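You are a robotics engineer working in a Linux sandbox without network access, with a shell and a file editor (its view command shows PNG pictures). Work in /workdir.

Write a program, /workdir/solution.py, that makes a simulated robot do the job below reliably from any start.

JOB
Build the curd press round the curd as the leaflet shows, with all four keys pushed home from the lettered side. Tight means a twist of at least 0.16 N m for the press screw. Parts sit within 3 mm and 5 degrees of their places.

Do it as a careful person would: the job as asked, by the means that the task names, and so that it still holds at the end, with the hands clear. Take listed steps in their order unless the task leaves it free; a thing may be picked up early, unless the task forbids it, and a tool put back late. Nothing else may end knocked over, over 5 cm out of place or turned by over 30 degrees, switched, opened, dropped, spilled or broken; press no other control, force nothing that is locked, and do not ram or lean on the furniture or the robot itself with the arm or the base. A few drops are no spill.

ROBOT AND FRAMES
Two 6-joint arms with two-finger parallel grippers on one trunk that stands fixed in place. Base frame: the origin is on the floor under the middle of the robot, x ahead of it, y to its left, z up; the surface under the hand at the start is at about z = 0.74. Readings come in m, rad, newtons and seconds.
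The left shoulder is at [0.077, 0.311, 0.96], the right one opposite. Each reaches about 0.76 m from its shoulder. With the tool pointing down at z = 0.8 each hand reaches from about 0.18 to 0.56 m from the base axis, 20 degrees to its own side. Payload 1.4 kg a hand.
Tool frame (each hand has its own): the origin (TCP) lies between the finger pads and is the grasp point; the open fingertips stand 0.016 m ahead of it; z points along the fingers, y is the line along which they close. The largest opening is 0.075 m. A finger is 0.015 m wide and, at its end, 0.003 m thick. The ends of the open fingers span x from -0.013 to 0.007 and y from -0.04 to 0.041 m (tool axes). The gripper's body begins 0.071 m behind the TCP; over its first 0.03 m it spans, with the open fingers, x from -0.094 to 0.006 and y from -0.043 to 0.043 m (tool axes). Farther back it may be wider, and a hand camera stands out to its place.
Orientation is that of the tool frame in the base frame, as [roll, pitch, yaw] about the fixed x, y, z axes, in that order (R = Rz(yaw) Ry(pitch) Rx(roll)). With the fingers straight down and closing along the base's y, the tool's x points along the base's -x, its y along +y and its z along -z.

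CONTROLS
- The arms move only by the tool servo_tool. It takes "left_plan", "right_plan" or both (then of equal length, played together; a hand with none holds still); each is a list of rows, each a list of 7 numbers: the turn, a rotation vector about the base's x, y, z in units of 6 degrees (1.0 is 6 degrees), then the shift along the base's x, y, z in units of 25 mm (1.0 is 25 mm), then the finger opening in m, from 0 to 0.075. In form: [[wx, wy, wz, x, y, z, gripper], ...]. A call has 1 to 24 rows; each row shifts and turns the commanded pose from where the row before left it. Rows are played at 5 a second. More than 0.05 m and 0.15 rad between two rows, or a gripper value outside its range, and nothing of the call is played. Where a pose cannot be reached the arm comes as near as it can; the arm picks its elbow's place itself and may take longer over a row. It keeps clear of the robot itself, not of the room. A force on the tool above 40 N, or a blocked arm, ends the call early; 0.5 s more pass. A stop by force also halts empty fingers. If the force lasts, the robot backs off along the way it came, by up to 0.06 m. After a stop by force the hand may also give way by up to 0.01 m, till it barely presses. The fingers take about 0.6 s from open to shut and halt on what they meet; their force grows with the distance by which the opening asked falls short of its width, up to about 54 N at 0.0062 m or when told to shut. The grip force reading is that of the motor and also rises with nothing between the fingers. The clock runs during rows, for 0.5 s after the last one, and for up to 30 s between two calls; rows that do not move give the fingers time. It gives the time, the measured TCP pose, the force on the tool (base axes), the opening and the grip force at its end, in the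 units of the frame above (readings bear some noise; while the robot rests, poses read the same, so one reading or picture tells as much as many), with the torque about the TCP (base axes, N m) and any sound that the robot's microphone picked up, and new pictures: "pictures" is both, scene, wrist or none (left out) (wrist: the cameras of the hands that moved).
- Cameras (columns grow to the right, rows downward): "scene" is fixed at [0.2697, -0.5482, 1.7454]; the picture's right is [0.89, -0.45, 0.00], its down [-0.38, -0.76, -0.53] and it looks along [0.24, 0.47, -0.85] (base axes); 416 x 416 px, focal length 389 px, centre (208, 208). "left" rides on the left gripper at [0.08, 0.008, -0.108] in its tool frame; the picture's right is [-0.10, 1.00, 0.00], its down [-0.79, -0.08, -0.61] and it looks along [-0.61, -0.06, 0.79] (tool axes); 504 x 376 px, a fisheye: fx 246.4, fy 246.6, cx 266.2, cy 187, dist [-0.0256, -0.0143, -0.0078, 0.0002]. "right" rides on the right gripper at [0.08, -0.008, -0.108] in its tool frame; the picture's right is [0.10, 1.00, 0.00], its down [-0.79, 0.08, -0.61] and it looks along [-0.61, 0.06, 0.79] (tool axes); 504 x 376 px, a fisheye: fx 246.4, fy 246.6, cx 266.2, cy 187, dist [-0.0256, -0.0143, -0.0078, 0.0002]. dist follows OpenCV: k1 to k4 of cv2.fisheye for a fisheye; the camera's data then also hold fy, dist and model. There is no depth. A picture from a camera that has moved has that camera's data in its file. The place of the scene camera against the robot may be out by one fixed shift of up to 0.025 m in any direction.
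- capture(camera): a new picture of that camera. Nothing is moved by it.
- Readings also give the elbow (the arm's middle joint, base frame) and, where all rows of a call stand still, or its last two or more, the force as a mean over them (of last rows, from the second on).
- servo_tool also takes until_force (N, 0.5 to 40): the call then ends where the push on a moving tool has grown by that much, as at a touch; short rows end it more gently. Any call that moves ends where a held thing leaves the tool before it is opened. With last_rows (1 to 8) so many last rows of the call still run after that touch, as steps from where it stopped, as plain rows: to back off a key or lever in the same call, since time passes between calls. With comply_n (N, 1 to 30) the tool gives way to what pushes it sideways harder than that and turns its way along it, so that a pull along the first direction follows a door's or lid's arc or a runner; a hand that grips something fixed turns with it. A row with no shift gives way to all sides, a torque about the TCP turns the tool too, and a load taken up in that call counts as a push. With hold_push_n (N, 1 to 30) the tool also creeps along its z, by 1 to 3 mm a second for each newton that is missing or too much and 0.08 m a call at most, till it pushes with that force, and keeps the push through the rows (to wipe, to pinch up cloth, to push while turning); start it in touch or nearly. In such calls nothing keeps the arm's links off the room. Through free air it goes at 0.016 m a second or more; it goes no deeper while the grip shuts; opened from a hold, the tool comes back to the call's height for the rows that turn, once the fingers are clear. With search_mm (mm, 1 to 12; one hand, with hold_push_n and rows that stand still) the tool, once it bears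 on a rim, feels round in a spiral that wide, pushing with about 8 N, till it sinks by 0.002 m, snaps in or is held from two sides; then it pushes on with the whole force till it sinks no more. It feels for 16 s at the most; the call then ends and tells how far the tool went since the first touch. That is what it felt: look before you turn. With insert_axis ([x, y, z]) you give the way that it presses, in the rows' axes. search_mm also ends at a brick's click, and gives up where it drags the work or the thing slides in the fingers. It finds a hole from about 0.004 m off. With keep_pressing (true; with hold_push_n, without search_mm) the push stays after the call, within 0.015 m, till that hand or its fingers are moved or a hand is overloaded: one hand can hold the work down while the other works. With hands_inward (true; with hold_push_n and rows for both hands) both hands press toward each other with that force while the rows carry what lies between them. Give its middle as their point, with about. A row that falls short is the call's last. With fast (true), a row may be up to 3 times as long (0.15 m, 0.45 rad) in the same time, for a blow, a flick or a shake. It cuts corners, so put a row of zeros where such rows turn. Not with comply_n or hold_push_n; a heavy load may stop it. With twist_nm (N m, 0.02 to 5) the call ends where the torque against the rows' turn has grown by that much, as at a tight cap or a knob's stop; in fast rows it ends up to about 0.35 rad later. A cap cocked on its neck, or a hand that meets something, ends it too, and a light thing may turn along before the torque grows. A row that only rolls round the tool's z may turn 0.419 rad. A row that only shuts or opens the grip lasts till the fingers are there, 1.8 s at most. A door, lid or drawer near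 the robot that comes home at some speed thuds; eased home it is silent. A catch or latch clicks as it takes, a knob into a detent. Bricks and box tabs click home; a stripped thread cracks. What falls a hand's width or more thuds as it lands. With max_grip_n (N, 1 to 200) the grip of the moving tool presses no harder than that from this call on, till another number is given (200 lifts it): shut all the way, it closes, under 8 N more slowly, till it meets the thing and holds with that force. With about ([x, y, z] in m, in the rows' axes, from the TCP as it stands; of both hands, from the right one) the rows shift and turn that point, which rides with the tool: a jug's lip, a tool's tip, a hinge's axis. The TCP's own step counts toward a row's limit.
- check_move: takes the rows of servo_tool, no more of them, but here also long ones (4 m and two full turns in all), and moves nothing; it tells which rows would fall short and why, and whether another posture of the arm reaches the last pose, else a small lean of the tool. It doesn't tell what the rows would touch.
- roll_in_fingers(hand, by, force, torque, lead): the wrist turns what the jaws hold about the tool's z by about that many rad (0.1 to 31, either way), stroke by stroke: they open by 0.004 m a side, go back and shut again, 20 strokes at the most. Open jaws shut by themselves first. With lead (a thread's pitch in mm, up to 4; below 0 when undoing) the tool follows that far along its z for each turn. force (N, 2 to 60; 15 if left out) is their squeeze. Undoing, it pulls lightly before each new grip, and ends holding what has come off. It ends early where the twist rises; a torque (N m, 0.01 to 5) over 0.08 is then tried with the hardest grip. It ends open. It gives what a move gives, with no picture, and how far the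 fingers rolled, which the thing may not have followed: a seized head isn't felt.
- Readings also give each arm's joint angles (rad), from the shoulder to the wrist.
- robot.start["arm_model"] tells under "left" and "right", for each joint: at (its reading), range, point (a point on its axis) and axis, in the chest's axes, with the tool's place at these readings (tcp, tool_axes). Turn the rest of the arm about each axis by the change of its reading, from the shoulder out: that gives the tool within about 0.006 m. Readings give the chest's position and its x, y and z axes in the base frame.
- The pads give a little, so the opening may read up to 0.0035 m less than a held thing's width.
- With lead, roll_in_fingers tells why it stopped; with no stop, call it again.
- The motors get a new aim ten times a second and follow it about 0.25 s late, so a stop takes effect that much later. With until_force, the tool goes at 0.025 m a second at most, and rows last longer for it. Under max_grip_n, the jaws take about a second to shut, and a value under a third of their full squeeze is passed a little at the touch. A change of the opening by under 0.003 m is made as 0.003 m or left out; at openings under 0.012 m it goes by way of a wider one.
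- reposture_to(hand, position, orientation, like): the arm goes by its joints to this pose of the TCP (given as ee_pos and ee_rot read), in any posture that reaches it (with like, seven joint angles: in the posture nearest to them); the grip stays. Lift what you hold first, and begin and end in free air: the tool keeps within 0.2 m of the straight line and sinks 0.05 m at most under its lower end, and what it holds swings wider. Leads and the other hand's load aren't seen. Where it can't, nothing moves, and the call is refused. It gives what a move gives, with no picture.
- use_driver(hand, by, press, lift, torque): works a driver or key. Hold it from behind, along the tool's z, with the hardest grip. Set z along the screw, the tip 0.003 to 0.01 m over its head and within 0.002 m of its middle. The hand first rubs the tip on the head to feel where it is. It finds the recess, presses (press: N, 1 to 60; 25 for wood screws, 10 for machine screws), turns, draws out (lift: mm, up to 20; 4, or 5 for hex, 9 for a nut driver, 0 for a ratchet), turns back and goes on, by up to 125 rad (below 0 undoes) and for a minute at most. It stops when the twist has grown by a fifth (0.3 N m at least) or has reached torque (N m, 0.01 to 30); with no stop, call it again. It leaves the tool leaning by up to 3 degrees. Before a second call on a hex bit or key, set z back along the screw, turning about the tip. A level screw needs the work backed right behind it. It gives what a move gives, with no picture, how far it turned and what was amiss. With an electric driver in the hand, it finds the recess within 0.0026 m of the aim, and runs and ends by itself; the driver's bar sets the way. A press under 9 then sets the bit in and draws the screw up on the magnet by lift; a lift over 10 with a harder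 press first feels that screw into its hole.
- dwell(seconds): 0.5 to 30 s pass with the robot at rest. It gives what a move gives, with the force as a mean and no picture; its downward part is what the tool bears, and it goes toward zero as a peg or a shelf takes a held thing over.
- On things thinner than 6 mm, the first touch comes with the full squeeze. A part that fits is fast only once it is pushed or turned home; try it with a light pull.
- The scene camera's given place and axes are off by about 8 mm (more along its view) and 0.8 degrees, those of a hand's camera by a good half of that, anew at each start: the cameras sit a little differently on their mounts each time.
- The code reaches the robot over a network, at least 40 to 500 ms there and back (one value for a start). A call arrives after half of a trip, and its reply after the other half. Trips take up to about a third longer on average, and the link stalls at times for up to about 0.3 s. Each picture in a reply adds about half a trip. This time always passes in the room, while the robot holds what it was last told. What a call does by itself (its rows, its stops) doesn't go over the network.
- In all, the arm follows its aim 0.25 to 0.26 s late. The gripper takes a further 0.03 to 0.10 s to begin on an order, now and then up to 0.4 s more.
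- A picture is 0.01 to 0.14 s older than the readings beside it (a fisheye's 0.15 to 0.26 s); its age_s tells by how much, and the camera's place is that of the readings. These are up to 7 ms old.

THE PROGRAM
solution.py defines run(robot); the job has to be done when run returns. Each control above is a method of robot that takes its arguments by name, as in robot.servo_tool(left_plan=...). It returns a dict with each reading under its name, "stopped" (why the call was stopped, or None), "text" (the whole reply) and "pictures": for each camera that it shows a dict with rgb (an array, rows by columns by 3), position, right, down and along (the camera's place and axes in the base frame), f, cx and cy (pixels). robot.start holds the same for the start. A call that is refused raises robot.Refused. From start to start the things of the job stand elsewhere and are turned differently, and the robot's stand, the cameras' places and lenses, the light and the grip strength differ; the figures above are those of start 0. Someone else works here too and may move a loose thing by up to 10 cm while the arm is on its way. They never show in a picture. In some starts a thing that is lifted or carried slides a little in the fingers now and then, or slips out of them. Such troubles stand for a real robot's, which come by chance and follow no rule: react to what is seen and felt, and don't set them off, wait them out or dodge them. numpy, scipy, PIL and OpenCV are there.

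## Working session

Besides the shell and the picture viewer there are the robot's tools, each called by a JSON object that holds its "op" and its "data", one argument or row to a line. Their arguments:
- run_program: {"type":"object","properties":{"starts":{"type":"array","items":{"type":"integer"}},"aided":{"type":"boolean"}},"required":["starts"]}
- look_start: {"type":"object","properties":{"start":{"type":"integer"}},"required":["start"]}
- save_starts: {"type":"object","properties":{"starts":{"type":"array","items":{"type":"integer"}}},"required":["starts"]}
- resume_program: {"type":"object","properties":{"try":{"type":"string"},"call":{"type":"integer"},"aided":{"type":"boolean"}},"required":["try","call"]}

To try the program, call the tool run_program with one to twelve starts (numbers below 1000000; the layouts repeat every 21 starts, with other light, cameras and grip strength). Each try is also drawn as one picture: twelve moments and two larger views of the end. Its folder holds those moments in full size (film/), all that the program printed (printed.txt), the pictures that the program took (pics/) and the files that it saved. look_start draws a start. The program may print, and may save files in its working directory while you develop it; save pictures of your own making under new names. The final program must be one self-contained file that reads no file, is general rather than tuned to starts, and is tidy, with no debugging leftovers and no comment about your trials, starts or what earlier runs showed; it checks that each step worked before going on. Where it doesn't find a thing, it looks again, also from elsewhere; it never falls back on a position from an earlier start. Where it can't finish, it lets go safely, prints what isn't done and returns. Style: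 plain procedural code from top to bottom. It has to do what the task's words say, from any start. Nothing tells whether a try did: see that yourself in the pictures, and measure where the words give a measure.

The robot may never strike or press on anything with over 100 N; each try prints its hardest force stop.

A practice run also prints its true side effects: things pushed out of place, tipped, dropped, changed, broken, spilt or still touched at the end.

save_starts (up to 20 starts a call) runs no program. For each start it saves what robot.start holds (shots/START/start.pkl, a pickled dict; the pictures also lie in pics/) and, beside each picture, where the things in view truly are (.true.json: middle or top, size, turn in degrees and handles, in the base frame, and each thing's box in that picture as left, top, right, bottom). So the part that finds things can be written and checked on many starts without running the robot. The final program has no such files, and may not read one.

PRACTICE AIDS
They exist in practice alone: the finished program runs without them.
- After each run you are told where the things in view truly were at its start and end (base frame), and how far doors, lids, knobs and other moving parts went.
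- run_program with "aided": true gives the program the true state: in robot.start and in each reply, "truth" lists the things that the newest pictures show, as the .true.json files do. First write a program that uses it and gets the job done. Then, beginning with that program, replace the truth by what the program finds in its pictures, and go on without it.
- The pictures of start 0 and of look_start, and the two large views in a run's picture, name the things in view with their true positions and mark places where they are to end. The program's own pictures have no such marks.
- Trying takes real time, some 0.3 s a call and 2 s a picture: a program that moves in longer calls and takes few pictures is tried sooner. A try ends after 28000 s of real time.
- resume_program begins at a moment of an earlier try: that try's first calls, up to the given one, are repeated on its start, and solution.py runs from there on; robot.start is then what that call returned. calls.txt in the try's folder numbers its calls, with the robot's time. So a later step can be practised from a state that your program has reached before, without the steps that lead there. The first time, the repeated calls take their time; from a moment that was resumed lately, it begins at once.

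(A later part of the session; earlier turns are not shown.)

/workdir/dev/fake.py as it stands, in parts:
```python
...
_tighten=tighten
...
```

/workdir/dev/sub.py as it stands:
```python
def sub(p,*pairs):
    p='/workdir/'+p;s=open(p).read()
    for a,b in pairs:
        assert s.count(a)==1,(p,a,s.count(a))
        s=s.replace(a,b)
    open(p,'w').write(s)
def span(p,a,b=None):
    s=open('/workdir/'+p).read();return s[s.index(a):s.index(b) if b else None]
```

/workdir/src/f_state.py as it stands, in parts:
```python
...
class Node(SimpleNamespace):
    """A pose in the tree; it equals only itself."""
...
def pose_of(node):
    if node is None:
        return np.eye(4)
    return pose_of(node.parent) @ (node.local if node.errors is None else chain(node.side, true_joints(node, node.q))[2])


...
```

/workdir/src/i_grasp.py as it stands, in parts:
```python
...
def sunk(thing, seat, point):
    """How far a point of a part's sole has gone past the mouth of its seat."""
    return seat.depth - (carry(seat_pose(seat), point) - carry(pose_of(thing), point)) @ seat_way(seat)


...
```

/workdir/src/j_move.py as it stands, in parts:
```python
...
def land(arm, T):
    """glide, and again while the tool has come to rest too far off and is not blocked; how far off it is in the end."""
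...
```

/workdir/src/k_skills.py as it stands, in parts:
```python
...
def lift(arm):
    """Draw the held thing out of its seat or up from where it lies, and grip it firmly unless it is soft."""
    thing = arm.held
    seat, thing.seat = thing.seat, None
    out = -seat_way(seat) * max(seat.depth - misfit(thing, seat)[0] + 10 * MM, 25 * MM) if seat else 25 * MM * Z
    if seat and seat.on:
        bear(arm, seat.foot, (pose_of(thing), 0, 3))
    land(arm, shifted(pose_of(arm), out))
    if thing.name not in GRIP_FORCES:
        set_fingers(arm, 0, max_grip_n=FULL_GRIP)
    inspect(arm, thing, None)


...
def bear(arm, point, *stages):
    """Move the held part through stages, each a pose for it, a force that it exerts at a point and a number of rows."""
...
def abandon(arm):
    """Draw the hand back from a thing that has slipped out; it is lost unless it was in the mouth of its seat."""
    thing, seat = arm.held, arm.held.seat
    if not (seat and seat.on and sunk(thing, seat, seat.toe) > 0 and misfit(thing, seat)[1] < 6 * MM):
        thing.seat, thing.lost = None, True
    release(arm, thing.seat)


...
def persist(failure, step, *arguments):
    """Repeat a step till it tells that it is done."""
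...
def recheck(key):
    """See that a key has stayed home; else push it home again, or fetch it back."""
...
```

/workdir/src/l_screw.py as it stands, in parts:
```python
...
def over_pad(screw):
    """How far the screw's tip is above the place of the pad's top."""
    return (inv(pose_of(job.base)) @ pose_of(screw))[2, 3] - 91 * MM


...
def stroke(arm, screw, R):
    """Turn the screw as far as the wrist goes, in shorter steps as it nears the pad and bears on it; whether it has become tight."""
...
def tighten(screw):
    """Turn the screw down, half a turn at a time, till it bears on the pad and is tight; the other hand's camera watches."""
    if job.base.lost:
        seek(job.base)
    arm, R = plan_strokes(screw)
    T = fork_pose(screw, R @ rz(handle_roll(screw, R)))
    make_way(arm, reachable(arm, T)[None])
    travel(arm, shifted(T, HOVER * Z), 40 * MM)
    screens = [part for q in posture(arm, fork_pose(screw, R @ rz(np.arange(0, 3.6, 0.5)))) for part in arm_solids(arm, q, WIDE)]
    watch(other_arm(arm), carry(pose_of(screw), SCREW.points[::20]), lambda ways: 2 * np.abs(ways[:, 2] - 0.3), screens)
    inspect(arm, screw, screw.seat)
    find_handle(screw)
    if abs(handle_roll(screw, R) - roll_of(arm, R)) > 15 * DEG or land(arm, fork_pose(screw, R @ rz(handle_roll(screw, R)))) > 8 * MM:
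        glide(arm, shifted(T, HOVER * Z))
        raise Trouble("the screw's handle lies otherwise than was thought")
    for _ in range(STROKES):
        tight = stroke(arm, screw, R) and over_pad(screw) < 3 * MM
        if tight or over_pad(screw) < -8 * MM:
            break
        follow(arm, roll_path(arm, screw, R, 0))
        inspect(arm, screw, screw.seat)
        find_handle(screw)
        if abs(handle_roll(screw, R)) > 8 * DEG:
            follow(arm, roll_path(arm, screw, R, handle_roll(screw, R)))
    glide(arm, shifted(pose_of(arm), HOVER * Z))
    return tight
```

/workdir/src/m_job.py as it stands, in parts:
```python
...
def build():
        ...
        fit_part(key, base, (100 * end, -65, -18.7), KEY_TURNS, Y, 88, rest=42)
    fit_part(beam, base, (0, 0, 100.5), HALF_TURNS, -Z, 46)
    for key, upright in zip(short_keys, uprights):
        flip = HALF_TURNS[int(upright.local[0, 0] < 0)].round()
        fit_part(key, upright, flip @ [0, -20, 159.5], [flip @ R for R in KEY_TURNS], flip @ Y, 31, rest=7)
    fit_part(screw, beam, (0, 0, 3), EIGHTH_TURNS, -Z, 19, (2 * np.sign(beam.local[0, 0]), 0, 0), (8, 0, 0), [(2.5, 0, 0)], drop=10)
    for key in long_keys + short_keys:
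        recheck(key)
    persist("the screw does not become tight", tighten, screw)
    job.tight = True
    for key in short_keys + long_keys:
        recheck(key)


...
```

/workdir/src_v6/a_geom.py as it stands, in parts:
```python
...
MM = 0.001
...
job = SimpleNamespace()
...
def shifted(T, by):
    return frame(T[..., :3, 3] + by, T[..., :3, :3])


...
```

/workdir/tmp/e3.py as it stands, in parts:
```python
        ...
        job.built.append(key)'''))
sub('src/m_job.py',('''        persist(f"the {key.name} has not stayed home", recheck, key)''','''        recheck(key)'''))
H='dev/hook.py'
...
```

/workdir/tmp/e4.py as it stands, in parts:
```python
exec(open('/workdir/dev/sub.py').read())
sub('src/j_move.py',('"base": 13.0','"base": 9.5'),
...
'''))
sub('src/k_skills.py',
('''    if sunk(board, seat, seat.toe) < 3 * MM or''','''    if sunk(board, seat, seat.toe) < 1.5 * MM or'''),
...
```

```bash
cd /workdir; cat dev/hook.py | sed -n 1,260p
```

```text
# ================================================================ DEV HOOK
import os, sys, pickle, time, types, glob, traceback, json
np.set_printoptions(precision=2, suppress=True, linewidth=200)
_m = types.ModuleType('solmod'); _m.Node = Node; Node.__module__ = 'solmod'; sys.modules['solmod'] = _m
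D = SimpleNamespace(calls=0, t=0.0, log=open('log.txt', 'w', buffering=1), step=0, skip=0, t0=time.time(), start=int(os.getcwd().split('start')[-1]), notes=[])
D.cfg = json.load(open('/workdir/dev/cfg.json'))
os.makedirs('v', exist_ok=True); TRIES = D.cfg.get('tries', 10)
_STATIC = {**{('kind', n): k for n, k in KINDS.items()}, **{('form', n): k.form for n, k in KINDS.items()}}
def say(*a): print_(f'{D.calls:4d} {D.t:6.1f}', *a, file=D.log)
print_ = print
def print(*a):
    say('PRINT', *a)
    if 'not finished' in str(a[0]): print_(f'[{D.calls}]', *a)
class _P(pickle.Pickler):
    def persistent_id(self, o):
        if o is job.robot or isinstance(o, SimpleNamespace) and hasattr(o, 'slopes'): return ('none', '')
        for k, v in _STATIC.items():
            if o is v: return k
class _U(pickle.Unpickler):
    def persistent_load(self, k): return _STATIC.get(tuple(k))
def checkpoint(tag):
    say('CHECKPOINT', tag)
    with open(f'ck_{D.calls:04d}.pkl', 'wb') as f: _P(f).dump((D.t, D.calls, D.step, vars(job)))
class _R:
    def __init__(s, r): s.r = r; s.start = r.start; s.Refused = r.Refused
    def __getattr__(s, n):
        def f(**k):
            D.calls += 1
            r = getattr(s.r, n)(**k); D.t = r.get('time', D.t); D.last = r
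            if r.get('stopped'): say('STOPPED', r['stopped'])
            for line in r.get('text', '').split('\n'):
                if 'sound' in line or 'heard' in line or 'short' in line or 'note' in line: say('TEXT', line)
            if n == 'capture': D.pic = r['pictures'][k['camera']]
            return r
        return f
_begin, _survey, _install, _parts, _lettered, _follow, _track, _look, _bear, _put, _take, _plan, _find, _setf, _run, _sits, _poke, _isin, _tighten, _roll, _insert = (
    begin, survey, install, parts, find_lettered_side, follow, track, look, bear, put, take, plan_move, find, set_fingers, run, sits, poke, is_in, tighten, roll, insert)
_NAMES = {'base': 'press base', 'plate': 'drain plate', 'curd': 'curd block', 'side board': 'grooved board', 'follower': 'press follower', 'pad': 'thrust pad',
          'upright': 'press upright', 'beam': 'press beam', 'screw': 'press screw'}
D.truth = {}; D.thing = None
def _wanted(step):
    todo = D.cfg.get('steps', {}).get(str(D.start), D.cfg.get('default'))
    if todo is None or step == 1: return True
    if step > max(todo): raise Trouble('dev stop')
    return step in todo
def begin(robot):
    _begin(_R(robot)); job.memo = {}
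    if robot.start['time'] > 0:
        best = None
        for f in sorted(glob.glob(f'/workdir/runs/{D.cfg["from"]}_start{D.start}/ck_*.pkl')):
            c = _U(open(f, 'rb')).load()
            e = abs(c[0] - robot.start['time']) / 5 + 20 * (np.abs(c[3]['arms'][0].read - job.arms[0].read).max() + np.abs(c[3]['arms'][1].read - job.arms[1].read).max())
            if best is None or e < least: best, least, which = c, e, f
        say('resume from', which, least, robot.start['time'], best[0])
        r = job.robot; D.t, D.calls, D.skip, state = best
        vars(job).update(state); job.robot = r; take_readings(robot.start); say('RESUMED')
        vars(job).setdefault('berth', BERTH); vars(job).setdefault('in_the_way', None); vars(job).setdefault('tight', False)
        for t in job.things:
            for k, v in dict(awkward=False, origin=pose_of(t) if is_known(t) else None, confirmed=False, detours=0, misses=[]).items(): vars(t).setdefault(k, v)
            if t.seat: vars(t.seat).setdefault('drop', 0)
def survey():
    if not D.skip: _survey()
def parts(name):
    if name not in job.memo: job.memo[name] = _parts(name)
    return job.memo[name]
def find_lettered_side():
    _lettered(); say('LETTERED yaw', round(yaw_of(job.base.local) / DEG))
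_keyh, _setbase, _recheck, _examine = keyhole_signs, set_base, recheck, examine
def keyhole_signs(view, base):
    r = _keyh(view, base); say('signs', np.round(r, 1).tolist()); return r
def set_base():
    return D.skip > 1 or _setbase()
_ORDER = {'base': 1, 'plate': 2, 'curd': 3, 'side board': 4, 'end board': 6, 'follower': 8, 'pad': 9, 'upright': 10, 'long key': 12, 'beam': 14, 'short key': 15, 'screw': 17}
D.done = []
def install(thing, seats):
    if thing not in D.done:
        D.step = _ORDER[thing.name] + sum(t.name == thing.name for t in D.done); D.done.append(thing); thing.seats = seats
        if D.step < D.skip or not _wanted(D.step): return
    say('=====', D.step, thing.name); checkpoint('install'); t = D.t; D.thing = thing
    try: _install(thing, seats)
    finally: D.notes.append(f'{thing.name[:2]}{D.t - t:.0f}')
def recheck(key):
    if key in job.built and (D.skip < 18 or job.tight):
        D.thing = key; say('===== recheck', key.name); _recheck(key); say('recheck', rel(key, moved_seat(key.seat, key.seat.way * key.seat.rest)))
def examine(arm, thing, seat):
    say('EXAMINE'); return _examine(arm, thing, seat)
def put(arm, seat):
    checkpoint('put'); D.seat = seat; _put(arm, seat)
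def poke(key):
    checkpoint('poke'); D.seat = moved_seat(key.seat, key.seat.way * key.seat.rest); _poke(key)
def plan_move(thing, seats):
    P = _plan(thing, seats); T = pose_of(thing) @ P.grasp.tool[0]
    say('plan', thing.name, P.arm.name, round(P.mark, 2), 'direct' if P.seat in seats else 'staging', 'pt', carry(P.grasp.gripped[0], PAD_POINT * Z) / MM,
        'lean', round(np.arccos(-T[2, 2]) / DEG), 'skew', round(norm(gap(P.grasp.tool[0], P.grasp.gripped[0])[:3]) / DEG), 'seat', (seat_pose(P.seat)[:3, 3] / MM).round())
    return P
def follow(arm, path, pace=1.0):
    try: _follow(arm, path, pace)
    finally:
        e = gap(tool_at(arm, path[-1]), tool_at(arm, arm.q))
        say('move', arm.name[0], 'at', pose_of(arm)[:3, 3].round(3) * 1000, 'len', round(norm(gap(*tool_at(arm, path[[0, -1]]))[3:]) / MM), 'err', (e[3:] / MM).round(1), 'w', round(arm.width / MM, 1))
def set_fingers(arm, opening, **o):
    q = arm.q; _setf(arm, opening, **o); say('fingers', arm.name[0], round(opening / MM, 1), '->', round(arm.width / MM, 1), 'F', D.last[arm.name + '_gripper_force'], 'moved', (gap(tool_at(arm, q), pose_of(arm))[3:] / MM).round(1))
def rel(thing, seat):
    e = gap(seat_pose(seat) @ frame(seat.foot), pose_of(thing) @ frame(seat.foot)); R = pose_of(seat.on)[:3, :3].T
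    return f'foot {(R @ e[3:] / MM).round(1)} rot {(R @ e[:3] / DEG).round(1)}'
def bear(arm, point, *stages):
    thing = arm.held; _bear(arm, point, *stages); seat = getattr(D, 'seat', None)
    if seat is None: return
    toe = pose_of(seat.on)[:3, :3].T @ (carry(pose_of(thing), seat.toe) - carry(seat_pose(seat), seat.toe)) / MM
    say(' ', sys._getframe(1).f_code.co_name, len(stages), rel(thing, seat), f'toe {toe.round(1)}' * bool(np.allclose(point, seat.toe)), 'F', (pose_of(seat.on)[:3, :3].T @ (stages[-1][1] * np.ones(3))).round(1))
def sits(thing, seat):
    b = rel(thing, seat); D.ag = []; r = _sits(thing, seat); say('fits', r, b, np.round(D.ag, 2), '->', rel(thing, seat)); return r
_agree = agreement
def agreement(thing, T):
    r = _agree(thing, T); D.ag.append(r); return r
def is_in(thing, seat):
    r = _isin(thing, seat); say('is_in', r, rel(thing, seat)); return r
def track(view, thing):
    T = inv(pose_of(view.camera)) @ pose_of(thing); f = sighting(view, thing); r = _track(view, thing)
    view.pose = pose_of(view.camera); e = gap(view.pose @ T @ frame(middle_of(thing.form)), pose_of(thing) @ frame(middle_of(thing.form)))
    if thing is D.thing or thing is job.base or (f.length > 60 and (not r or norm(e[3:]) > 1.5 * MM)):
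        D.seen.append(f'{thing.name[:6]}{"" if r else "!"} {f.score:.2f}/{f.length:.0f}/{f.strain:.0f} d{norm(e[3:]) / MM:.1f},{norm(e[:3]) / DEG:.1f}')
    return r
def draw(view, name):
    view.pose = pose_of(view.camera); im = cv2.resize(view.rgb, None, fx=2, fy=2, interpolation=cv2.INTER_CUBIC)
    for t in known_things():
        p, _, _ = outline(view, t.form, pose_of(t), in_the_way(t, view))
        for u, v in ((pixels(view, carry(inv(view.pose) @ pose_of(t), p)) + .5) * 2).astype(int):
            im[v, u] = (255, 0, 255) if t.parent in job.arms else (0, 255, 255)
    cv2.imwrite(f'v/{D.calls:04d}{name}.jpg', im[:620, :, ::-1], [cv2.IMWRITE_JPEG_QUALITY, 92, cv2.IMWRITE_JPEG_SAMPLING_FACTOR, cv2.IMWRITE_JPEG_SAMPLING_FACTOR_444])
def _truth_line(thing):
    L = D.last.get('truth') or []
    for t in L:
        if t['name'] == 'press base': D.tbase = t
    if thing is None or not is_known(thing) or not hasattr(D, 'tbase') or not is_known(job.base): return ''
    B = pose_of(job.base); mid = carry(pose_of(thing), middle_of(thing.form))
    ts = [t for t in L if t['name'] == _NAMES.get(thing.name, thing.name)]
    if not ts: return 'T?'
    t = min(ts, key=lambda t: norm(np.array(t['centre']) - mid))
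    if thing is job.base or norm(mid - B[:3, 3]) > 0.22: return f'T d{((np.array(t["centre"]) - mid) / MM).round()} tilt {t["tilt"]} yaw {t["yaw"]}'
    true = (B[:3, :3].T @ (np.array(t['centre']) - D.tbase['centre'])) / MM - [0, 0, 22.5]
    return f'T {true.round(1)} est {(carry(inv(B), mid) / MM).round(1)} tilt {t["tilt"]} yaw {t["yaw"] - D.tbase["yaw"]}'
def look(arm, *things):
    D.seen = []
    if D.cfg.get('states'):
        with open(f'v/{D.calls + 1:04d}.pkl', 'wb') as f: _P(f).dump((D.t, D.calls, D.step, vars(job)))
    r = _look(arm, *things); say('look', arm.name[0], ' | '.join(D.seen), _truth_line(D.thing) if 'truth' in D.last else ''); draw(arm.view, arm.name[0])
    if arm.held is not None: say('   in hand', (arm.held.local[:3, 3] / MM).round(1), (turn_of(arm.held.local[:3, :3] @ D.__dict__.get('R0', np.eye(3)).T) / DEG).round(1))
    return r
def take(arm, thing, grasp):
    D.R0 = inv(grasp.gripped[0])[:3, :3]; _take(arm, thing, grasp)
def find(thing, views, region, least=0.37, count=6):
    r = _find(thing, views, region, least, count); say('find', thing.name, r, round(thing.mark, 2), r and (carry(pose_of(thing), middle_of(thing.form)) / MM).round()); return r
def run(robot):
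    try: _run(robot)
    except Exception:
        say(traceback.format_exc()); print_(traceback.format_exc()[-600:])
    print_(' '.join(D.notes), f'calls {D.calls} t {D.t:.0f} real {time.time() - D.t0:.0f}')
TIGHT = D.cfg.get('tight', TIGHT); STROKES = D.cfg.get('strokes', STROKES)
def tighten(screw):
    if D.step == 18 and D.cfg.get('tight'): return True
    D.step = 18; _wanted(D.step); say('=====', D.step, 'tighten'); checkpoint('tighten'); D.thing = screw; return _tighten(screw)
def roll(arm, screw, R, end):
    a = roll_of(arm, R); _roll(arm, screw, R, end); L = D.last
    say('roll', round(a / DEG), round(end / DEG), round(roll_of(arm, R) / DEG, 1), 'w', round(arm.width / MM, 1), 'g', L[arm.name + '_gripper_force'], 'ft', L[arm.name + '_ft_torque'], L[arm.name + '_contact_force'], 'h', round(over_pad(screw) / MM, 1))
    D.n = getattr(D, 'n', 0) + (arm.twist > 0.13)
    if D.cfg.get('tight') and D.n > 40: raise Trouble('dev stop')
    if D.cfg.get('tight') and arm.twist > 0.13 and end > a: look(other_arm(arm), job.base); say('   truth', [(t['name'][-5:], t['centre'], t['yaw']) for t in D.last.get('truth', []) if t['name'] in ('press base', 'press screw', 'thrust pad', 'press follower', 'press beam')])
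```

```bash
cd /workdir; ls runs | grep 026; tail -n 150 runs/026_start0/log.txt 2>/dev/null | cut -c1-170 | head -60
```

```text
026_start0
026_start1
026_start23
026_start27
026_start29
026_start30
026_start35
026_start39
026_start4
026_start40
026_start5
026_start7
 674 1527.9 recheck foot [ 0.1 -0.2  2.3] rot [ 1.3 -1.5  0.3]
 674 1527.9 ===== recheck long key
 675 1533.3 move r at [ 291. -141.  810.] len 262 err [0.2 1.4 3.5] w 75.1
 676 1533.3 look r base 0.94/490/0 d0.2,0.1 | long k 0.85/112/0 d1.9,0.1 T [-100.6  -30.5  -18.7] est [-100.2  -30.   -17.3] tilt 90 yaw 0.0
 676 1533.3 recheck foot [-0.1  2.   2.3] rot [ 1.  -0.2 -0. ]
 676 1533.3 ===== recheck short key
 677 1538.8 move r at [571. -81. 985.] len 329 err [ 1.4 -0.1  5.1] w 75.1
 678 1538.8 look r base 0.98/161/0 d0.6,0.1 | short  0.79/150/3 d1.3,0.4 T [ 99.4 -13.3 126.6] est [100.5 -11.4 126.7] tilt 92 yaw 0.0
 678 1538.8 recheck foot [-0.1  1.1  0.1] rot [-1.5 -0.7 -0.8]
 678 1538.8 ===== recheck short key
 679 1545.1 move l at [ 288.  448. 1000.] len 425 err [-2.3 -1.9 -0.4] w 74.8
 680 1548.1 move r at [365.  28. 972.] len 231 err [-0.3 -1.3 -5.8] w 75.1
 681 1548.1 look r base 0.92/382/0 d0.6,0.1 | uprigh! 0.39/108/0 d0.0,0.0 | short  0.83/189/3 d0.5,0.5 T [-100.3   -8.9  126.3] est [-100.7  -10.4  127.3] tilt 92 yaw -1.
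 681 1548.1 recheck foot [0.1 0.1 0.6] rot [-1.5  0.1 -0.8]
 681 1548.1 ===== 18 tighten
 681 1548.1 CHECKPOINT tighten
 682 1555.0 move r at [419.  -5. 984.] len 64 err [ 0.4 -0.7  0.7] w 40.1
 683 1558.7 move l at [430. 128. 912.] len 360 err [-0.  -0.7 -0.1] w 74.8
 684 1558.7 look r base 0.85/533/0 d0.4,0.1 | screw 0.73/339/2 d0.3,0.2 | screw 0.73/340/1 d0.2,0.2 T?
 685 1558.7 look l base 0.92/621/1 d0.6,0.1 | screw 0.65/199/2 d0.3,0.3 | screw 0.66/200/2 d0.2,0.2 T?
 686 1565.6 move r at [419.  -4. 956.] len 28 err [-0.3 -0.3 -0.2] w 40.1
 687 1566.8 fingers r 18.0 -> 18.0 F 0.1 moved [-0.6 -0.4 -0.3]
 688 1571.3 roll 65 198 197.7 w 18.4 g 1.0 ft [-0.04, 0.0, 0.05] [2.4, 2.4, 0.8] h 12.1
 689 1573.0 roll 198 180 180.0 w 18.4 g 1.9 ft [0.05, 0.03, -0.06] [-3.0, -1.3, 0.1] h 11.5
 690 1574.7 fingers r 75.0 -> 75.1 F 0.0 moved [-0.3 -0.1 -1.6]
 692 1582.4 move r at [420.  -3. 955.] len 1 err [0.6 1.5 0. ] w 75.1
 693 1582.4 look r base 0.95/224/0 d0.3,0.0 | screw 0.71/376/2 d0.4,5.6 | screw 0.71/375/1 d0.2,0.1 T?
 694 1582.4 look l base 0.92/612/2 d0.2,0.0 | screw 0.66/179/2 d0.3,0.2 | screw 0.67/179/1 d0.2,0.1 T?
 695 1589.2 fingers r 18.0 -> 18.0 F 1.2 moved [-0.7 -0.  -1. ]
 697 1596.3 roll 0 198 197.7 w 18.0 g 1.5 ft [-0.09, 0.02, 0.04] [4.1, 1.8, 0.9] h 11.6
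 698 1598.0 roll 198 180 179.9 w 18.0 g 1.7 ft [0.01, 0.03, -0.03] [-3.2, -1.8, -0.1] h 10.6
 699 1599.4 fingers r 75.0 -> 74.8 F 0.0 moved [ 0.   0.1 -0.6]
 701 1607.2 move r at [419.  -3. 954.] len 2 err [ 0.2  0.9 -0.3] w 74.8
 702 1607.2 look r base 0.89/240/1 d0.4,0.1 | screw 0.65/303/0 d0.1,1.7 | screw 0.65/303/0 d0.1,0.1 T?
 703 1607.2 look l base 0.92/610/2 d0.3,0.1 | screw 0.66/174/1 d0.2,0.2 | screw 0.67/174/1 d0.1,0.1 T?
 704 1617.9 fingers r 18.0 -> 18.4 F 1.9 moved [-0.5 -0.1 -0.2]
 706 1624.8 roll 0 198 197.7 w 18.4 g 1.8 ft [0.0, -0.01, 0.05] [2.3, 2.2, 0.9] h 10.6
 707 1626.5 roll 198 180 180.2 w 18.4 g 2.1 ft [-0.08, 0.04, -0.1] [0.0, 0.1, 1.1] h 9.6
 708 1628.0 fingers r 75.0 -> 74.8 F 0.1 moved [-0.3 -0.2 -1.8]
 710 1635.8 move r at [420.  -4. 953.] len 1 err [0.6 0.3 0.3] w 74.8
 711 1635.8 look r base 0.94/225/1 d0.1,0.0 | screw 0.66/303/0 d0.1,1.9 | screw 0.67/303/0 d0.1,0.1 T?
 712 1635.8 look l base 0.88/692/3 d0.2,0.0 | screw 0.68/177/1 d0.2,0.2 | screw 0.69/175/1 d0.1,0.1 T?
 713 1641.9 fingers r 18.0 -> 17.7 F 0.8 moved [-0.6 -0.5  1.9]
 715 1648.9 roll 0 198 197.3 w 18.0 g 1.6 ft [-0.06, -0.01, 0.06] [2.7, 2.1, 0.5] h 9.6
 716 1650.5 roll 197 179 179.6 w 18.0 g 1.8 ft [0.02, 0.02, -0.07] [-2.7, -0.8, -0.7] h 8.6
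 717 1652.0 fingers r 75.0 -> 75.1 F 0.1 moved [-0.1  0.6 -2.1]
 719 1659.7 move r at [419.  -3. 953.] len 1 err [-0.3  1.1  0.5] w 75.1
 720 1659.7 look r base 0.95/222/1 d0.2,0.0 | screw 0.66/302/1 d0.2,1.1 | screw 0.66/302/0 d0.1,0.1 T?
 721 1659.7 look l base 0.85/729/2 d0.3,0.0 | screw 0.65/168/1 d0.2,0.1 | screw 0.65/169/1 d0.1,0.1 T?
 722 1665.8 fingers r 18.0 -> 17.7 F 2.4 moved [-0.7 -0.1  1.1]
 724 1672.7 roll 0 198 197.8 w 17.7 g 0.9 ft [-0.03, -0.04, 0.03] [1.7, 1.4, 0.8] h 8.6
 725 1674.4 roll 198 180 180.1 w 17.7 g 1.7 ft [-0.01, 0.03, -0.06] [-0.5, 0.0, 0.7] h 7.6
 726 1675.8 fingers r 75.0 -> 75.1 F 0.1 moved [-0.7  0.7 -1.2]
 728 1683.5 move r at [420.  -3. 951.] len 2 err [ 0.1  1.  -0.2] w 75.1
 729 1683.5 look r base 0.95/227/1 d0.2,0.0 | screw 0.65/304/1 d0.2,0.1 | screw 0.65/304/0 d0.1,0.1 T?
 730 1683.5 look l base 0.91/615/2 d0.1,0.0 | screw 0.66/171/1 d0.1,0.2 | screw 0.67/170/1 d0.1,0.1 T?
 731 1690.2 fingers r 18.0 -> 18.4 F 1.6 moved [-0.8 -1.   0.5]
 733 1697.1 roll 0 198 197.7 w 18.4 g 1.2 ft [-0.03, 0.0, 0.11] [0.5, -0.4, -0.5] h 7.6
 734 1698.8 roll 198 180 179.9 w 18.4 g 1.3 ft [0.09, -0.01, -0.04] [-3.2, -2.2, 0.3] h 6.6
 735 1700.2 fingers r 75.0 -> 75.1 F 0.0 moved [-0.2  0.2 -1.3]
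```

```bash
cd /workdir; for s in 0 1 23 29 30 39 40 5 7; do echo "== $s"; sed -n '/18 tighten/,$p' runs/026_start$s/log.txt | grep -E " roll " | awk '{ if ($6+0 > $5+0 || 1) print }' | sed -E 's/^ *[0-9]+ +[0-9.]+ roll //; s/w [0-9.]+ g [0-9.]+ ft \[[^,]+,[^,]+, ([^]]+)\].* h (.*)/t\1 h\2/' | awk '$2>$1 {printf "%s>%s %s %s | ", $1,$3,$4,$5}' | tail -c 420; echo; sed -n '/18 tighten/,$p' runs/026_start$s/log.txt | grep -E "recheck foot" | head -2 | cut -c1-60; done
```

```text
== 0
h1.5 | 73>87.8 t0.06 h1.5 | 88>102.5 t0.02 h1.5 | 102>116.8 t0.06 h1.5 | 117>131.2 t0.07 h1.5 | 131>145.8 t0.02 h1.5 | 146>160.3 t0.02 h1.5 | 160>174.8 t0.05 h1.5 | 175>189.4 t-0.01 h1.5 | 189>198.0 t0.01 h1.5 | 0>14.2 t0.07 h0.3 | 14>28.8 t0.12 h0.3 | 29>43.3 t0.09 h0.3 | 43>57.0 t0.18 h0.3 | 57>70.1 t0.3 h0.3 | 70>73.0 t0.36 h0.3 | 73>75.7 t0.37 h0.3 | 76>78.1 t0.33 h0.3 | 78>78.9 t0.71 h0.3 | 79>78.7 t0.86 h0.3 | 
 821 1893.3 recheck foot [-0.2  0.6  0.2] rot [-1.6  0.1 -0.
 823 1902.0 recheck foot [0.1 0.3 0.8] rot [-1.5  0.1 -0.4]
== 1
>159.0 t0.04 h2.0 | 159>173.5 t0.1 h2.0 | 174>188.2 t0.03 h2.0 | 188>197.6 t0.05 h2.0 | 0>14.3 t-0.03 h1.0 | 14>29.4 t0.08 h1.0 | 29>43.6 t0.12 h1.0 | 44>57.8 t0.09 h1.0 | 58>72.5 t0.01 h1.0 | 72>87.2 t0.02 h1.0 | 87>101.7 t0.04 h1.0 | 102>116.1 t0.07 h1.0 | 116>130.5 t0.04 h1.0 | 130>144.3 t0.15 h1.0 | 144>157.5 t0.26 h1.0 | 157>160.7 t0.08 h1.0 | 161>165.4 t0.26 h1.0 | 165>169.7 t0.59 h1.0 | 170>171.3 t0.89 h1.0 | 
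 824 1789.8 recheck foot [ 0.2 -0.   0.5] rot [-1.3  0.2 -0.
 826 1798.3 recheck foot [0.6 0.1 0.5] rot [-1.6 -0.9  0.8]
== 23
175>189.0 t0.07 h2.2 | 189>197.7 t0.08 h2.2 | 0>14.2 t0.08 h1.3 | 14>28.8 t0.02 h1.3 | 29>43.4 t0.07 h1.3 | 43>57.7 t0.07 h1.3 | 58>72.1 t0.08 h1.3 | 72>86.7 t0.1 h1.3 | 87>101.3 t0.1 h1.3 | 101>116.0 t0.07 h1.3 | 116>130.6 t0.06 h1.3 | 131>144.7 t0.15 h1.3 | 145>157.6 t0.27 h1.3 | 158>160.0 t0.29 h1.3 | 160>162.6 t0.34 h1.3 | 163>165.3 t0.26 h1.3 | 165>167.8 t0.4 h1.3 | 168>169.5 t0.48 h1.3 | 169>170.5 t0.52 h1.3 | 
 921 2215.3 recheck foot [-0.  -0.2  0.5] rot [-1.9  0.4 -0.
 923 2223.9 recheck foot [-0.1  0.4  1.2] rot [-2.3  0.4  0.
== 29
h1.2 | 73>87.8 t-0.02 h1.2 | 88>102.5 t0.05 h1.2 | 103>117.0 t0.03 h1.2 | 117>131.2 t0.05 h1.2 | 131>145.7 t0.06 h1.2 | 146>160.1 t0.08 h1.2 | 160>174.5 t0.05 h1.2 | 174>189.1 t0.06 h1.2 | 189>197.5 t0.15 h1.2 | -1>14.0 t0.08 h0.3 | 14>28.6 t0.07 h0.3 | 29>42.9 t0.06 h0.3 | 43>57.1 t0.1 h0.3 | 57>70.6 t0.18 h0.3 | 71>83.3 t0.28 h0.3 | 83>86.0 t0.33 h0.3 | 86>88.7 t0.34 h0.3 | 89>89.6 t0.67 h0.3 | 90>89.5 t0.8 h0.3 | 
 746 1714.0 recheck foot [-1.   0.1  0.7] rot [-1.5  0.5 -1.
 748 1719.0 recheck foot [0.1 0.1 0.8] rot [-1.4 -1.4  0.7]
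== 30
1 t0.04 h1.5 | 29>43.6 t-0.01 h1.5 | 44>58.2 t0.04 h1.5 | 58>72.9 t0.07 h1.5 | 73>87.6 t0.05 h1.5 | 88>102.3 t0.01 h1.5 | 102>116.8 t0.02 h1.5 | 117>131.6 t0.0 h1.5 | 132>146.0 t0.04 h1.5 | 146>159.5 t0.22 h1.5 | 160>162.6 t0.31 h1.5 | 163>165.4 t0.27 h1.5 | 165>168.0 t0.27 h1.5 | 168>170.5 t0.31 h1.5 | 170>172.8 t0.32 h1.5 | 173>175.2 t0.31 h1.5 | 175>177.0 t0.41 h1.5 | 177>178.0 t0.54 h1.5 | 178>178.8 t0.59 h1.5 | 
 740 1539.2 recheck foot [-0.3  0.2  0.4] rot [-2.   0.3 -0.
 742 1544.2 recheck foot [0.1 0.6 0.7] rot [-1.5 -1.1  1.4]
== 39
02 h1.9 | 67>81.8 t0.0 h1.9 | 82>96.8 t0.05 h1.9 | 97>111.2 t0.0 h1.9 | 111>126.0 t0.04 h1.9 | 126>140.7 t0.05 h1.9 | 141>155.1 t0.07 h1.9 | 155>170.1 t0.04 h1.9 | 170>185.1 t0.03 h1.9 | 185>197.8 t0.13 h1.9 | 8>22.9 t0.02 h1.0 | 23>37.8 t0.02 h1.0 | 38>52.5 t0.05 h1.0 | 53>66.8 t0.12 h1.0 | 67>80.3 t0.18 h1.0 | 80>93.2 t0.23 h1.0 | 93>95.8 t0.35 h1.0 | 96>98.0 t0.42 h1.0 | 98>99.4 t0.51 h1.0 | 99>100.4 t0.61 h1.0 | 
 875 2117.6 recheck foot [-0.4 -0.   1.3] rot [-1.2 -0.8 -0.
 877 2126.0 recheck foot [-0.   0.2  0.8] rot [-1.9 -1.5  0.
== 40
>176.9 t0.07 h1.7 | 177>191.7 t0.03 h1.7 | 192>197.8 t0.07 h1.7 | 0>14.8 t0.04 h0.7 | 15>29.7 t0.07 h0.7 | 30>44.3 t0.03 h0.7 | 44>59.2 t0.03 h0.7 | 59>74.2 t0.08 h0.7 | 74>88.8 t0.07 h0.7 | 89>103.5 t0.06 h0.7 | 104>118.1 t0.08 h0.7 | 118>132.6 t0.05 h0.7 | 133>146.4 t0.17 h0.7 | 146>160.2 t0.11 h0.7 | 160>168.4 t0.37 h0.7 | 168>173.3 t0.41 h0.7 | 173>171.8 t0.41 h0.7 | 172>176.4 t0.75 h0.7 | 176>178.1 t1.03 h0.7 | 
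 881 1863.0 recheck foot [-0.1  0.5  0.4] rot [-1.4  0.4 -0.
 893 1893.3 recheck foot [-0.  -0.5  0.9] rot [-1.   0.2  0.
== 5
h1.0 | 30>44.5 t0.04 h1.0 | 45>59.4 t0.02 h1.0 | 59>74.3 t0.03 h1.0 | 74>89.3 t0.03 h1.0 | 89>103.9 t0.06 h1.0 | 104>118.7 t0.05 h1.0 | 119>133.5 t0.07 h1.0 | 134>148.2 t0.04 h1.0 | 148>163.2 t0.13 h1.0 | 163>177.9 t0.03 h1.0 | 178>192.1 t0.1 h1.0 | 192>196.9 t0.18 h1.0 | 0>14.6 t-0.02 h0.1 | 15>28.3 t0.21 h0.1 | 28>31.6 t0.22 h0.1 | 32>34.4 t0.28 h0.1 | 34>36.5 t0.44 h0.1 | 37>37.5 t0.62 h0.1 | 38>37.8 t0.66 h0.1 | 
 797 1619.5 recheck foot [-0.2 -0.2  0.5] rot [-1.8  0.5  0.
 808 1642.9 recheck foot [-0.8 -0.2  0.6] rot [-1.  -0.3 -0.
== 7
| 15>29.5 t0.1 h1.5 | 29>44.2 t0.07 h1.5 | 44>59.3 t0.05 h1.5 | 59>74.2 t0.04 h1.5 | 74>89.0 t0.04 h1.5 | 89>103.5 t0.06 h1.5 | 103>118.0 t0.08 h1.5 | 118>132.6 t0.08 h1.5 | 133>147.5 t0.03 h1.5 | 148>162.1 t0.05 h1.5 | 162>176.6 t0.02 h1.5 | 177>190.6 t0.19 h1.5 | 191>194.4 t0.19 h1.5 | 194>198.0 t0.22 h1.5 | 198>202.8 t-0.07 h1.5 | 20>34.3 t0.14 h0.8 | 34>39.2 t0.41 h0.8 | 39>44.6 t0.56 h0.8 | 45>41.7 t0.49 h0.8 | 
 871 1765.8 recheck foot [ 0.4 -0.8 -0.4] rot [-1.2 -0.3  0.
 884 1798.3 recheck foot [-0.6  0.2  1.3] rot [-1.3  0.2 -1.
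```

```bash
cd /workdir; cat > tmp/e.py <<'EOF'
exec(open('dev/sub.py').read())
sub('src/k_skills.py',
('''    """Draw the held thing out of its seat or up from where it lies, and grip it firmly unless it is soft."""
    thing = arm.held
    seat, thing.seat = thing.seat, None
''','''    """Draw the held thing up from where it lies, or out of its seat, into which it falls back if it slips; then grip it firmly unless it is soft."""
    thing, seat = arm.held, arm.held.seat
'''),
('''    if seat and seat.on:
        bear(arm, seat.foot, (pose_of(thing), 0, 3))
    land(arm, shifted(pose_of(arm), out))
''','''    if seat and seat.on:
        thing.seat = Node(**{**vars(seat), "drop": -seat.way[2] * seat.depth * 2})
        bear(arm, seat.foot, (pose_of(thing), 0, 3))
    land(arm, shifted(pose_of(arm), out))
    thing.seat = None
'''),
('''sunk(thing, seat, seat.toe) > 0 and misfit''','''sunk(thing, seat, seat.toe) > -0.2 * seat.drop and misfit'''))
sub('src/l_screw.py',
('''def tighten(screw):
    """Turn the screw down, half a turn at a time, till it bears on the pad and is tight; the other hand's camera watches."""
    if job.base.lost:
''','''def tighten(screw, spare):
    """Turn the screw down, half a turn at a time, till it is tight or only spare over the pad; the other hand's camera watches."""
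    if job.tight:
        return True
    if job.base.lost:
'''),
('''        tight = stroke(arm, screw, R) and over_pad(screw) < 3 * MM
        if tight or over_pad(screw) < -8 * MM:
''','''        job.tight = stroke(arm, screw, R) and over_pad(screw) < 3 * MM
        if job.tight or over_pad(screw) < max(spare, -8 * MM):
'''),
('''    return tight
''','''    return job.tight or over_pad(screw) < spare
'''))
sub('src/m_job.py',
('''    persist("the screw does not become tight", tighten, screw)
    job.tight = True
''','''    persist("the screw does not go down", tighten, screw, 1.6 * MM)
    for key in short_keys:
        recheck(key)
    persist("the screw does not become tight", tighten, screw, -np.inf)
'''))
sub('dev/hook.py',
('''def tighten(screw):''','''def tighten(screw, spare):'''),('return _tighten(screw)','return _tighten(screw, spare)'))
EOF
python3 tmp/e.py; grep -n "tighten\|recheck" dev/fake.py; cat dev/mk.sh; cat src/f_state.py
```

```text
40:_tighten=tighten
41:def tighten(screw):
42:    job.robot.screw=screw;return bool(os.environ.get("ONLY")) or _tighten(screw)
#!/bin/bash
# dev/mk.sh [final]
cd /workdir
if [ "$1" = final ]; then cat src/*.py > solution.py; else cat src/*.py dev/hook.py $1 > solution.py; fi
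python3 -m py_compile solution.py && wc -l solution.py


# ---------------------------------------------------------------- what is known: a tree of poses and their joint covariance

SKEW = 1.5 * DEG
WOBBLE = 0.35 * DEG


class Node(SimpleNamespace):
    """A pose in the tree; it equals only itself."""
    __eq__, __hash__ = object.__eq__, object.__hash__


def spread(turns, shifts, axes=np.eye(3)):
    """The covariance of a pose known within turns (degrees) and shifts (mm) along the axes."""
    R = np.kron(np.eye(2), axes[:3, :3])
    return R @ np.diag(np.r_[np.ones(3) * turns * DEG, np.ones(3) * shifts * MM] ** 2) @ R.T


def add_node(parent, local, covariance, **more):
    first = len(job.covariance)
    job.covariance = np.pad(job.covariance, (0, len(covariance)))
    job.covariance[first:, first:] = covariance
    job.nodes.append(Node(parent=parent, local=local, slot=slice(first, len(job.covariance)), errors=None, **more))
    return job.nodes[-1]


def add_arm(name):
    """An arm hangs on a shoulder and carries a camera; each of its joints reads off by a fixed and a changing angle."""
    side = SIDE[name]
    shoulder = add_node(None, frame([0.06, 0.3 * side, 0.96], rx(0.3 * DEG * side) @ ry(-0.7 * DEG)), spread(0.5, 3))
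    arm = add_node(shoulder, None, np.diag(np.repeat([SKEW, WOBBLE], 6) ** 2), name=name, side=side, held=None, view=None,
                   command=None, opening=WIDE, read=np.zeros(6), play=np.zeros(6))
    arm.errors = np.zeros(12)
    arm.camera = add_node(arm, nominal_mount(side), spread(0.5, 4.5))
    return arm


def attach(thing, parent, local, covariance):
    """Forget all that was known of where a thing is, and put it anew on a parent (None: the room)."""
    job.covariance[thing.slot] = job.covariance[:, thing.slot] = 0
    job.covariance[thing.slot, thing.slot] = covariance
    thing.parent, thing.local = parent, local


def loosen(thing, covariance):
    job.covariance[thing.slot, thing.slot] += covariance


def true_joints(arm, q):
    return q + arm.errors[:6] + arm.errors[6:]


def pose_of(node):
    if node is None:
        return np.eye(4)
    return pose_of(node.parent) @ (node.local if node.errors is None else chain(node.side, true_joints(node, node.q))[2])


def lever(offset):
    """What a nudge of a rigid body amounts to at a point that lies off its origin."""
    M = np.eye(6)
    M[3:, :3] = np.cross(np.eye(3), offset).T
    return M


def joint_jacobian(side, q):
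    axes, points, T = chain(side, q)
    return np.swapaxes(np.concatenate([axes, np.cross(axes, T[..., None, :3, 3] - points)], -1), -1, -2)


def sensitivity(node, point):
    """How each unknown nudges a node, taken at a point that rides with it."""
    J = np.zeros((6, len(job.covariance)))
    while node is not None:
        own = lever(point - pose_of(node)[:3, 3]) @ np.kron(np.eye(2), pose_of(node.parent)[:3, :3])
        J[:, node.slot] = own if node.errors is None else np.tile(own @ joint_jacobian(node.side, true_joints(node, node.q)), 2)
        node = node.parent
    return J


def relation(node, other, point=None):
    """The sensitivity and the covariance of a node's pose relative to another."""
    point = pose_of(node)[:3, 3] if point is None else point
    H = sensitivity(node, point) - sensitivity(other, point)
    return H, H @ job.covariance @ H.T


def learn(H, before, off, after):
    """Take in that a relation, known within before, has turned out to be off by off, within after."""
    gain = job.covariance @ H.T @ np.linalg.inv(before)
    job.covariance -= gain @ (before - after) @ gain.T
    job.covariance = (job.covariance + job.covariance.T) / 2
    change = gain @ off
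    for node in job.nodes:
        if node.errors is not None:
            node.errors = node.errors + change[node.slot]
        elif node.local is not None:
            node.local = nudged(node.local, change[node.slot])


def age_wobble(arm):
    """What was learnt of the changing part of an arm's errors fades as its posture changes."""
    keep = np.exp(-0.5 * (norm(arm.q - arm.q_seen) / 0.8) ** 2 - 0.008 * (norm(arm.q - arm.q_seen) > 0.002))
    rows = np.arange(arm.slot.start + 6, arm.slot.stop)
    arm.errors[6:] *= keep
    job.covariance[rows] *= keep
    job.covariance[:, rows] *= keep
    job.covariance[rows, rows] += (1 - keep ** 2) * WOBBLE ** 2
    arm.q_seen = arm.q


def take_readings(reply):
    """The joints' angles are what the motors read, less backlash and flexing. An arm without a command is commanded to where it is."""
    for arm in job.arms:
        tool = frame(reply[arm.name + "_ee_pos"], Rotation.from_euler("xyz", reply[arm.name + "_ee_rot"]).as_matrix())
        read = joints_for(arm.side, shifted(tool, -np.array([0.06, 0.3 * arm.side, 0.96])))
        if np.isnan(read).any():
            read = np.delete(reply[arm.name + "_joint angles"], 2)
        if arm.command is None:
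            arm.command, arm.slack, arm.hoped = read, np.zeros(6), np.inf
        arm.play = np.where(np.abs(read - arm.read) < 0.01, np.clip(arm.play + (read - arm.read) / 0.001, -1, 1), arm.slack)
        arm.read, arm.q = read, read - arm.play * JOINT_BACKLASH - (arm.command - read) * JOINT_FLEX
        arm.width, arm.twist = reply[arm.name + "_gripper_width"], reply[arm.name + "_ft_torque"][2]


# ---------------------------------------------------------------- seeing things

def take_view(arm, picture):
    age_wobble(arm)
    arm.view = make_view(picture)
    other = other_arm(arm)
    arm.view.camera, arm.view.screens = arm.camera, arm_solids(other, other.q, other.width)
    mask_gripper(arm.view, arm)


def edges_only(points, tangents, weights):
    return SimpleNamespace(points=points, tangents=tangents, weights=weights, bevels=0 * points, boxes=np.zeros((0, 2, 3)), tubes=[])


def find_camera(arm, picture):
    """Learn how the camera sits on the gripper from the outline of the fingers."""
    fingers = shape([block(1, 1, -200, -199)], lines=[pair for line in finger_outlines(arm) for pair in zip(line, line[1:])])
    view, tool = make_view(picture), pose_of(arm)
    view.pose = pose_of(arm.camera)
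    H, before = relation(arm, arm.camera)
    before += spread(0.4, [0.3, 0.3, 0.6], tool)
    found = locate(view, fingers, tool, np.linalg.inv(before), reach=24)
    learn(H, before, gap(tool, found.pose), np.linalg.inv(found.info))


def is_known(node):
    return node is None or node in job.arms or (node.local is not None and is_known(node.parent))


def known_things():
    return [thing for thing in job.things if is_known(thing)]


def in_the_way(thing, view):
    """The other things, with their poses, that may hide a part of this one."""
    points = carry(pose_of(thing), thinned(thing.form.points, 80))
    others = [(other.form, pose_of(other)) for other in known_things() if other is not thing] + view.screens
    return [(form, T) for form, T in others
            if hidden_by(np.array([[form.low, form.high]]), carry(inv(T), view.pose[:3, 3]), carry(inv(T), points), 8 * MM).any()]


def expectation(view, thing, point):
    """The relation of a thing to a camera, with what no picture can tell added to its covariance."""
    H, covariance = relation(thing, view.camera, point)
    sight = point - view.pose[:3, 3]
    covariance += spread(0.15, 0.1 + 0.7 * norm(sight))
    covariance[3:, 3:] += np.outer(sight, sight) * 0.003 ** 2
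    return H, covariance


def doubt_in_pixels(view, covariance, T, point):
    """How far a point that rides with a pose may be from where it is expected in a picture."""
    sight = point - view.pose[:3, 3]
    across = (np.eye(3) - np.outer(unit(sight), unit(sight))) @ lever(point - T[:3, 3])[3:]
    return np.sqrt(np.linalg.eigvalsh(across @ covariance @ across.T)[-1]) / norm(sight) * view.focal[0]


def get_bearings(view):
    """Learn roughly where a camera is from all the things at rest that it sees, taken as one."""
    view.pose = pose_of(view.camera)
    seen = []
    for thing in known_things():
        T = pose_of(thing)
        if thing.parent not in job.arms and is_clear(view, pixels(view, carry(inv(view.pose) @ T, thing.form.points[::5]))).any():
            points, tangents, weights = outline(view, thing.form, T, in_the_way(thing, view))
            seen.append((weights @ drawn(view, T, points, tangents)[2], thing, carry(T, points), tangents @ T[:3, :3].T, weights))
    if sum(item[0] for item in seen) < 150:
        return
    anchor = max(seen, key=lambda item: item[0])[1]
    points, tangents, weights = (np.concatenate([item[i] for item in seen]) for i in (2, 3, 4))
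    T, thin = frame(points.mean(0)), len(points) // 700 + 1
    H, before = expectation(view, anchor, T[:3, 3])
    doubt = doubt_in_pixels(view, before, T, T[:3, 3])
    if doubt > 1.5:
        scene = edges_only(points[::thin] - T[:3, 3], tangents[::thin] * thin, weights[::thin])
        found = locate(view, scene, T, np.linalg.inv(before), reach=min(30, 6 + 3 * doubt))
        if found.score > 0.3:
            seen_to = np.linalg.inv(np.linalg.inv(found.info - np.linalg.inv(before) + firmness(30, 300)) + spread(0.3, 0.8))
            after = np.linalg.inv(np.linalg.inv(before) + seen_to)
            learn(H, before, gap(T, found.pose), after)


def sighting(view, thing):
    """Fit a thing in a picture, near where it is believed to be."""
    view.pose, T = pose_of(view.camera), pose_of(thing)
    H, before = expectation(view, thing, T[:3, 3])
    doubt = doubt_in_pixels(view, before, T, carry(T, middle_of(thing.form)))
    others = in_the_way(thing, view)
    if doubt > 2:
        found = locate(view, thing.form, T, np.linalg.inv(before), others, min(30, 3 + 2 * doubt))
    else:
        found = fit(view, thing.form, T, np.linalg.inv(before), others, (3, 2, 1.5, 1.0, 0.7))
    found.lesson = H, before, gap(T, found.pose), np.linalg.inv(found.info)
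    return found
```

```bash
cd /workdir; python3 - <<'EOF'
exec(open('dev/sub.py').read())
sub('dev/fake.py',('def tighten(screw):','def tighten(screw,spare):'),('_tighten(screw)','_tighten(screw,spare)'))
EOF
cut -c1-30 tmp/f1.txt tmp/f2.txt; pkill -f "fake.py 1 3"; timeout 500 python3 dev/fake.py 17 2>&1 | tail -5; cut -c1-30 tmp/f1.txt; grep FAIL tmp/f1.txt
```

```text
18 [460.   0.] 324 baL1.3 plL1
0 [420.   0.] 237 baL0.0 plL1.
2 [430. -20.] 300 baR0.7 plL1.
4 [440.   0.] 300 baL0.6 plL0.
6 [420. -20.] 290 baR0.6 plL0.
8 [420.   0.] 245 baL0.0 plL1.
1 [420.  -5.] 279 baL0.1 plL1.
3 [420.   0.] 291 baL0.6 plL0.
5 [420. -40.] 275 baR0.4 plL2.
7 [420.   0.] 227 baL0.0 plL0.
9 [420.  -0.] 279 baR0.0 plL1.
11 [420.  -5.] 282 baL1.3 plL1
17 [430. -15.] 297 baR0.5 plL1.0 cuL0.0 siL0.7 siL1.1 w5.2 enL0.4 enL1.2 foL0.0 paL0.8 upR1.4> upL0.1 upR0.7 loR0.3 w5.3 poke loR0.3 poke beR0.2 w5.5 shR0.5 poke shR0.2 w5.2 poke scR2.1 w5.4 | 1117s 477c 246p cpu90
18 [460.   0.] 324 baL1.3 plL1
0 [420.   0.] 237 baL0.0 plL1.
2 [430. -20.] 300 baR0.7 plL1.
4 [440.   0.] 300 baL0.6 plL0.
6 [420. -20.] 290 baR0.6 plL0.
8 [420.   0.] 245 baL0.0 plL1.
10 [420.  -0.] 283 baR0.3 plL0
```

```bash
cd /workdir; cp -r src src_v7; dev/mk.sh; cat dev/cfg.json
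```

```text
2772 solution.py
{"tries":10,"states":true}
```

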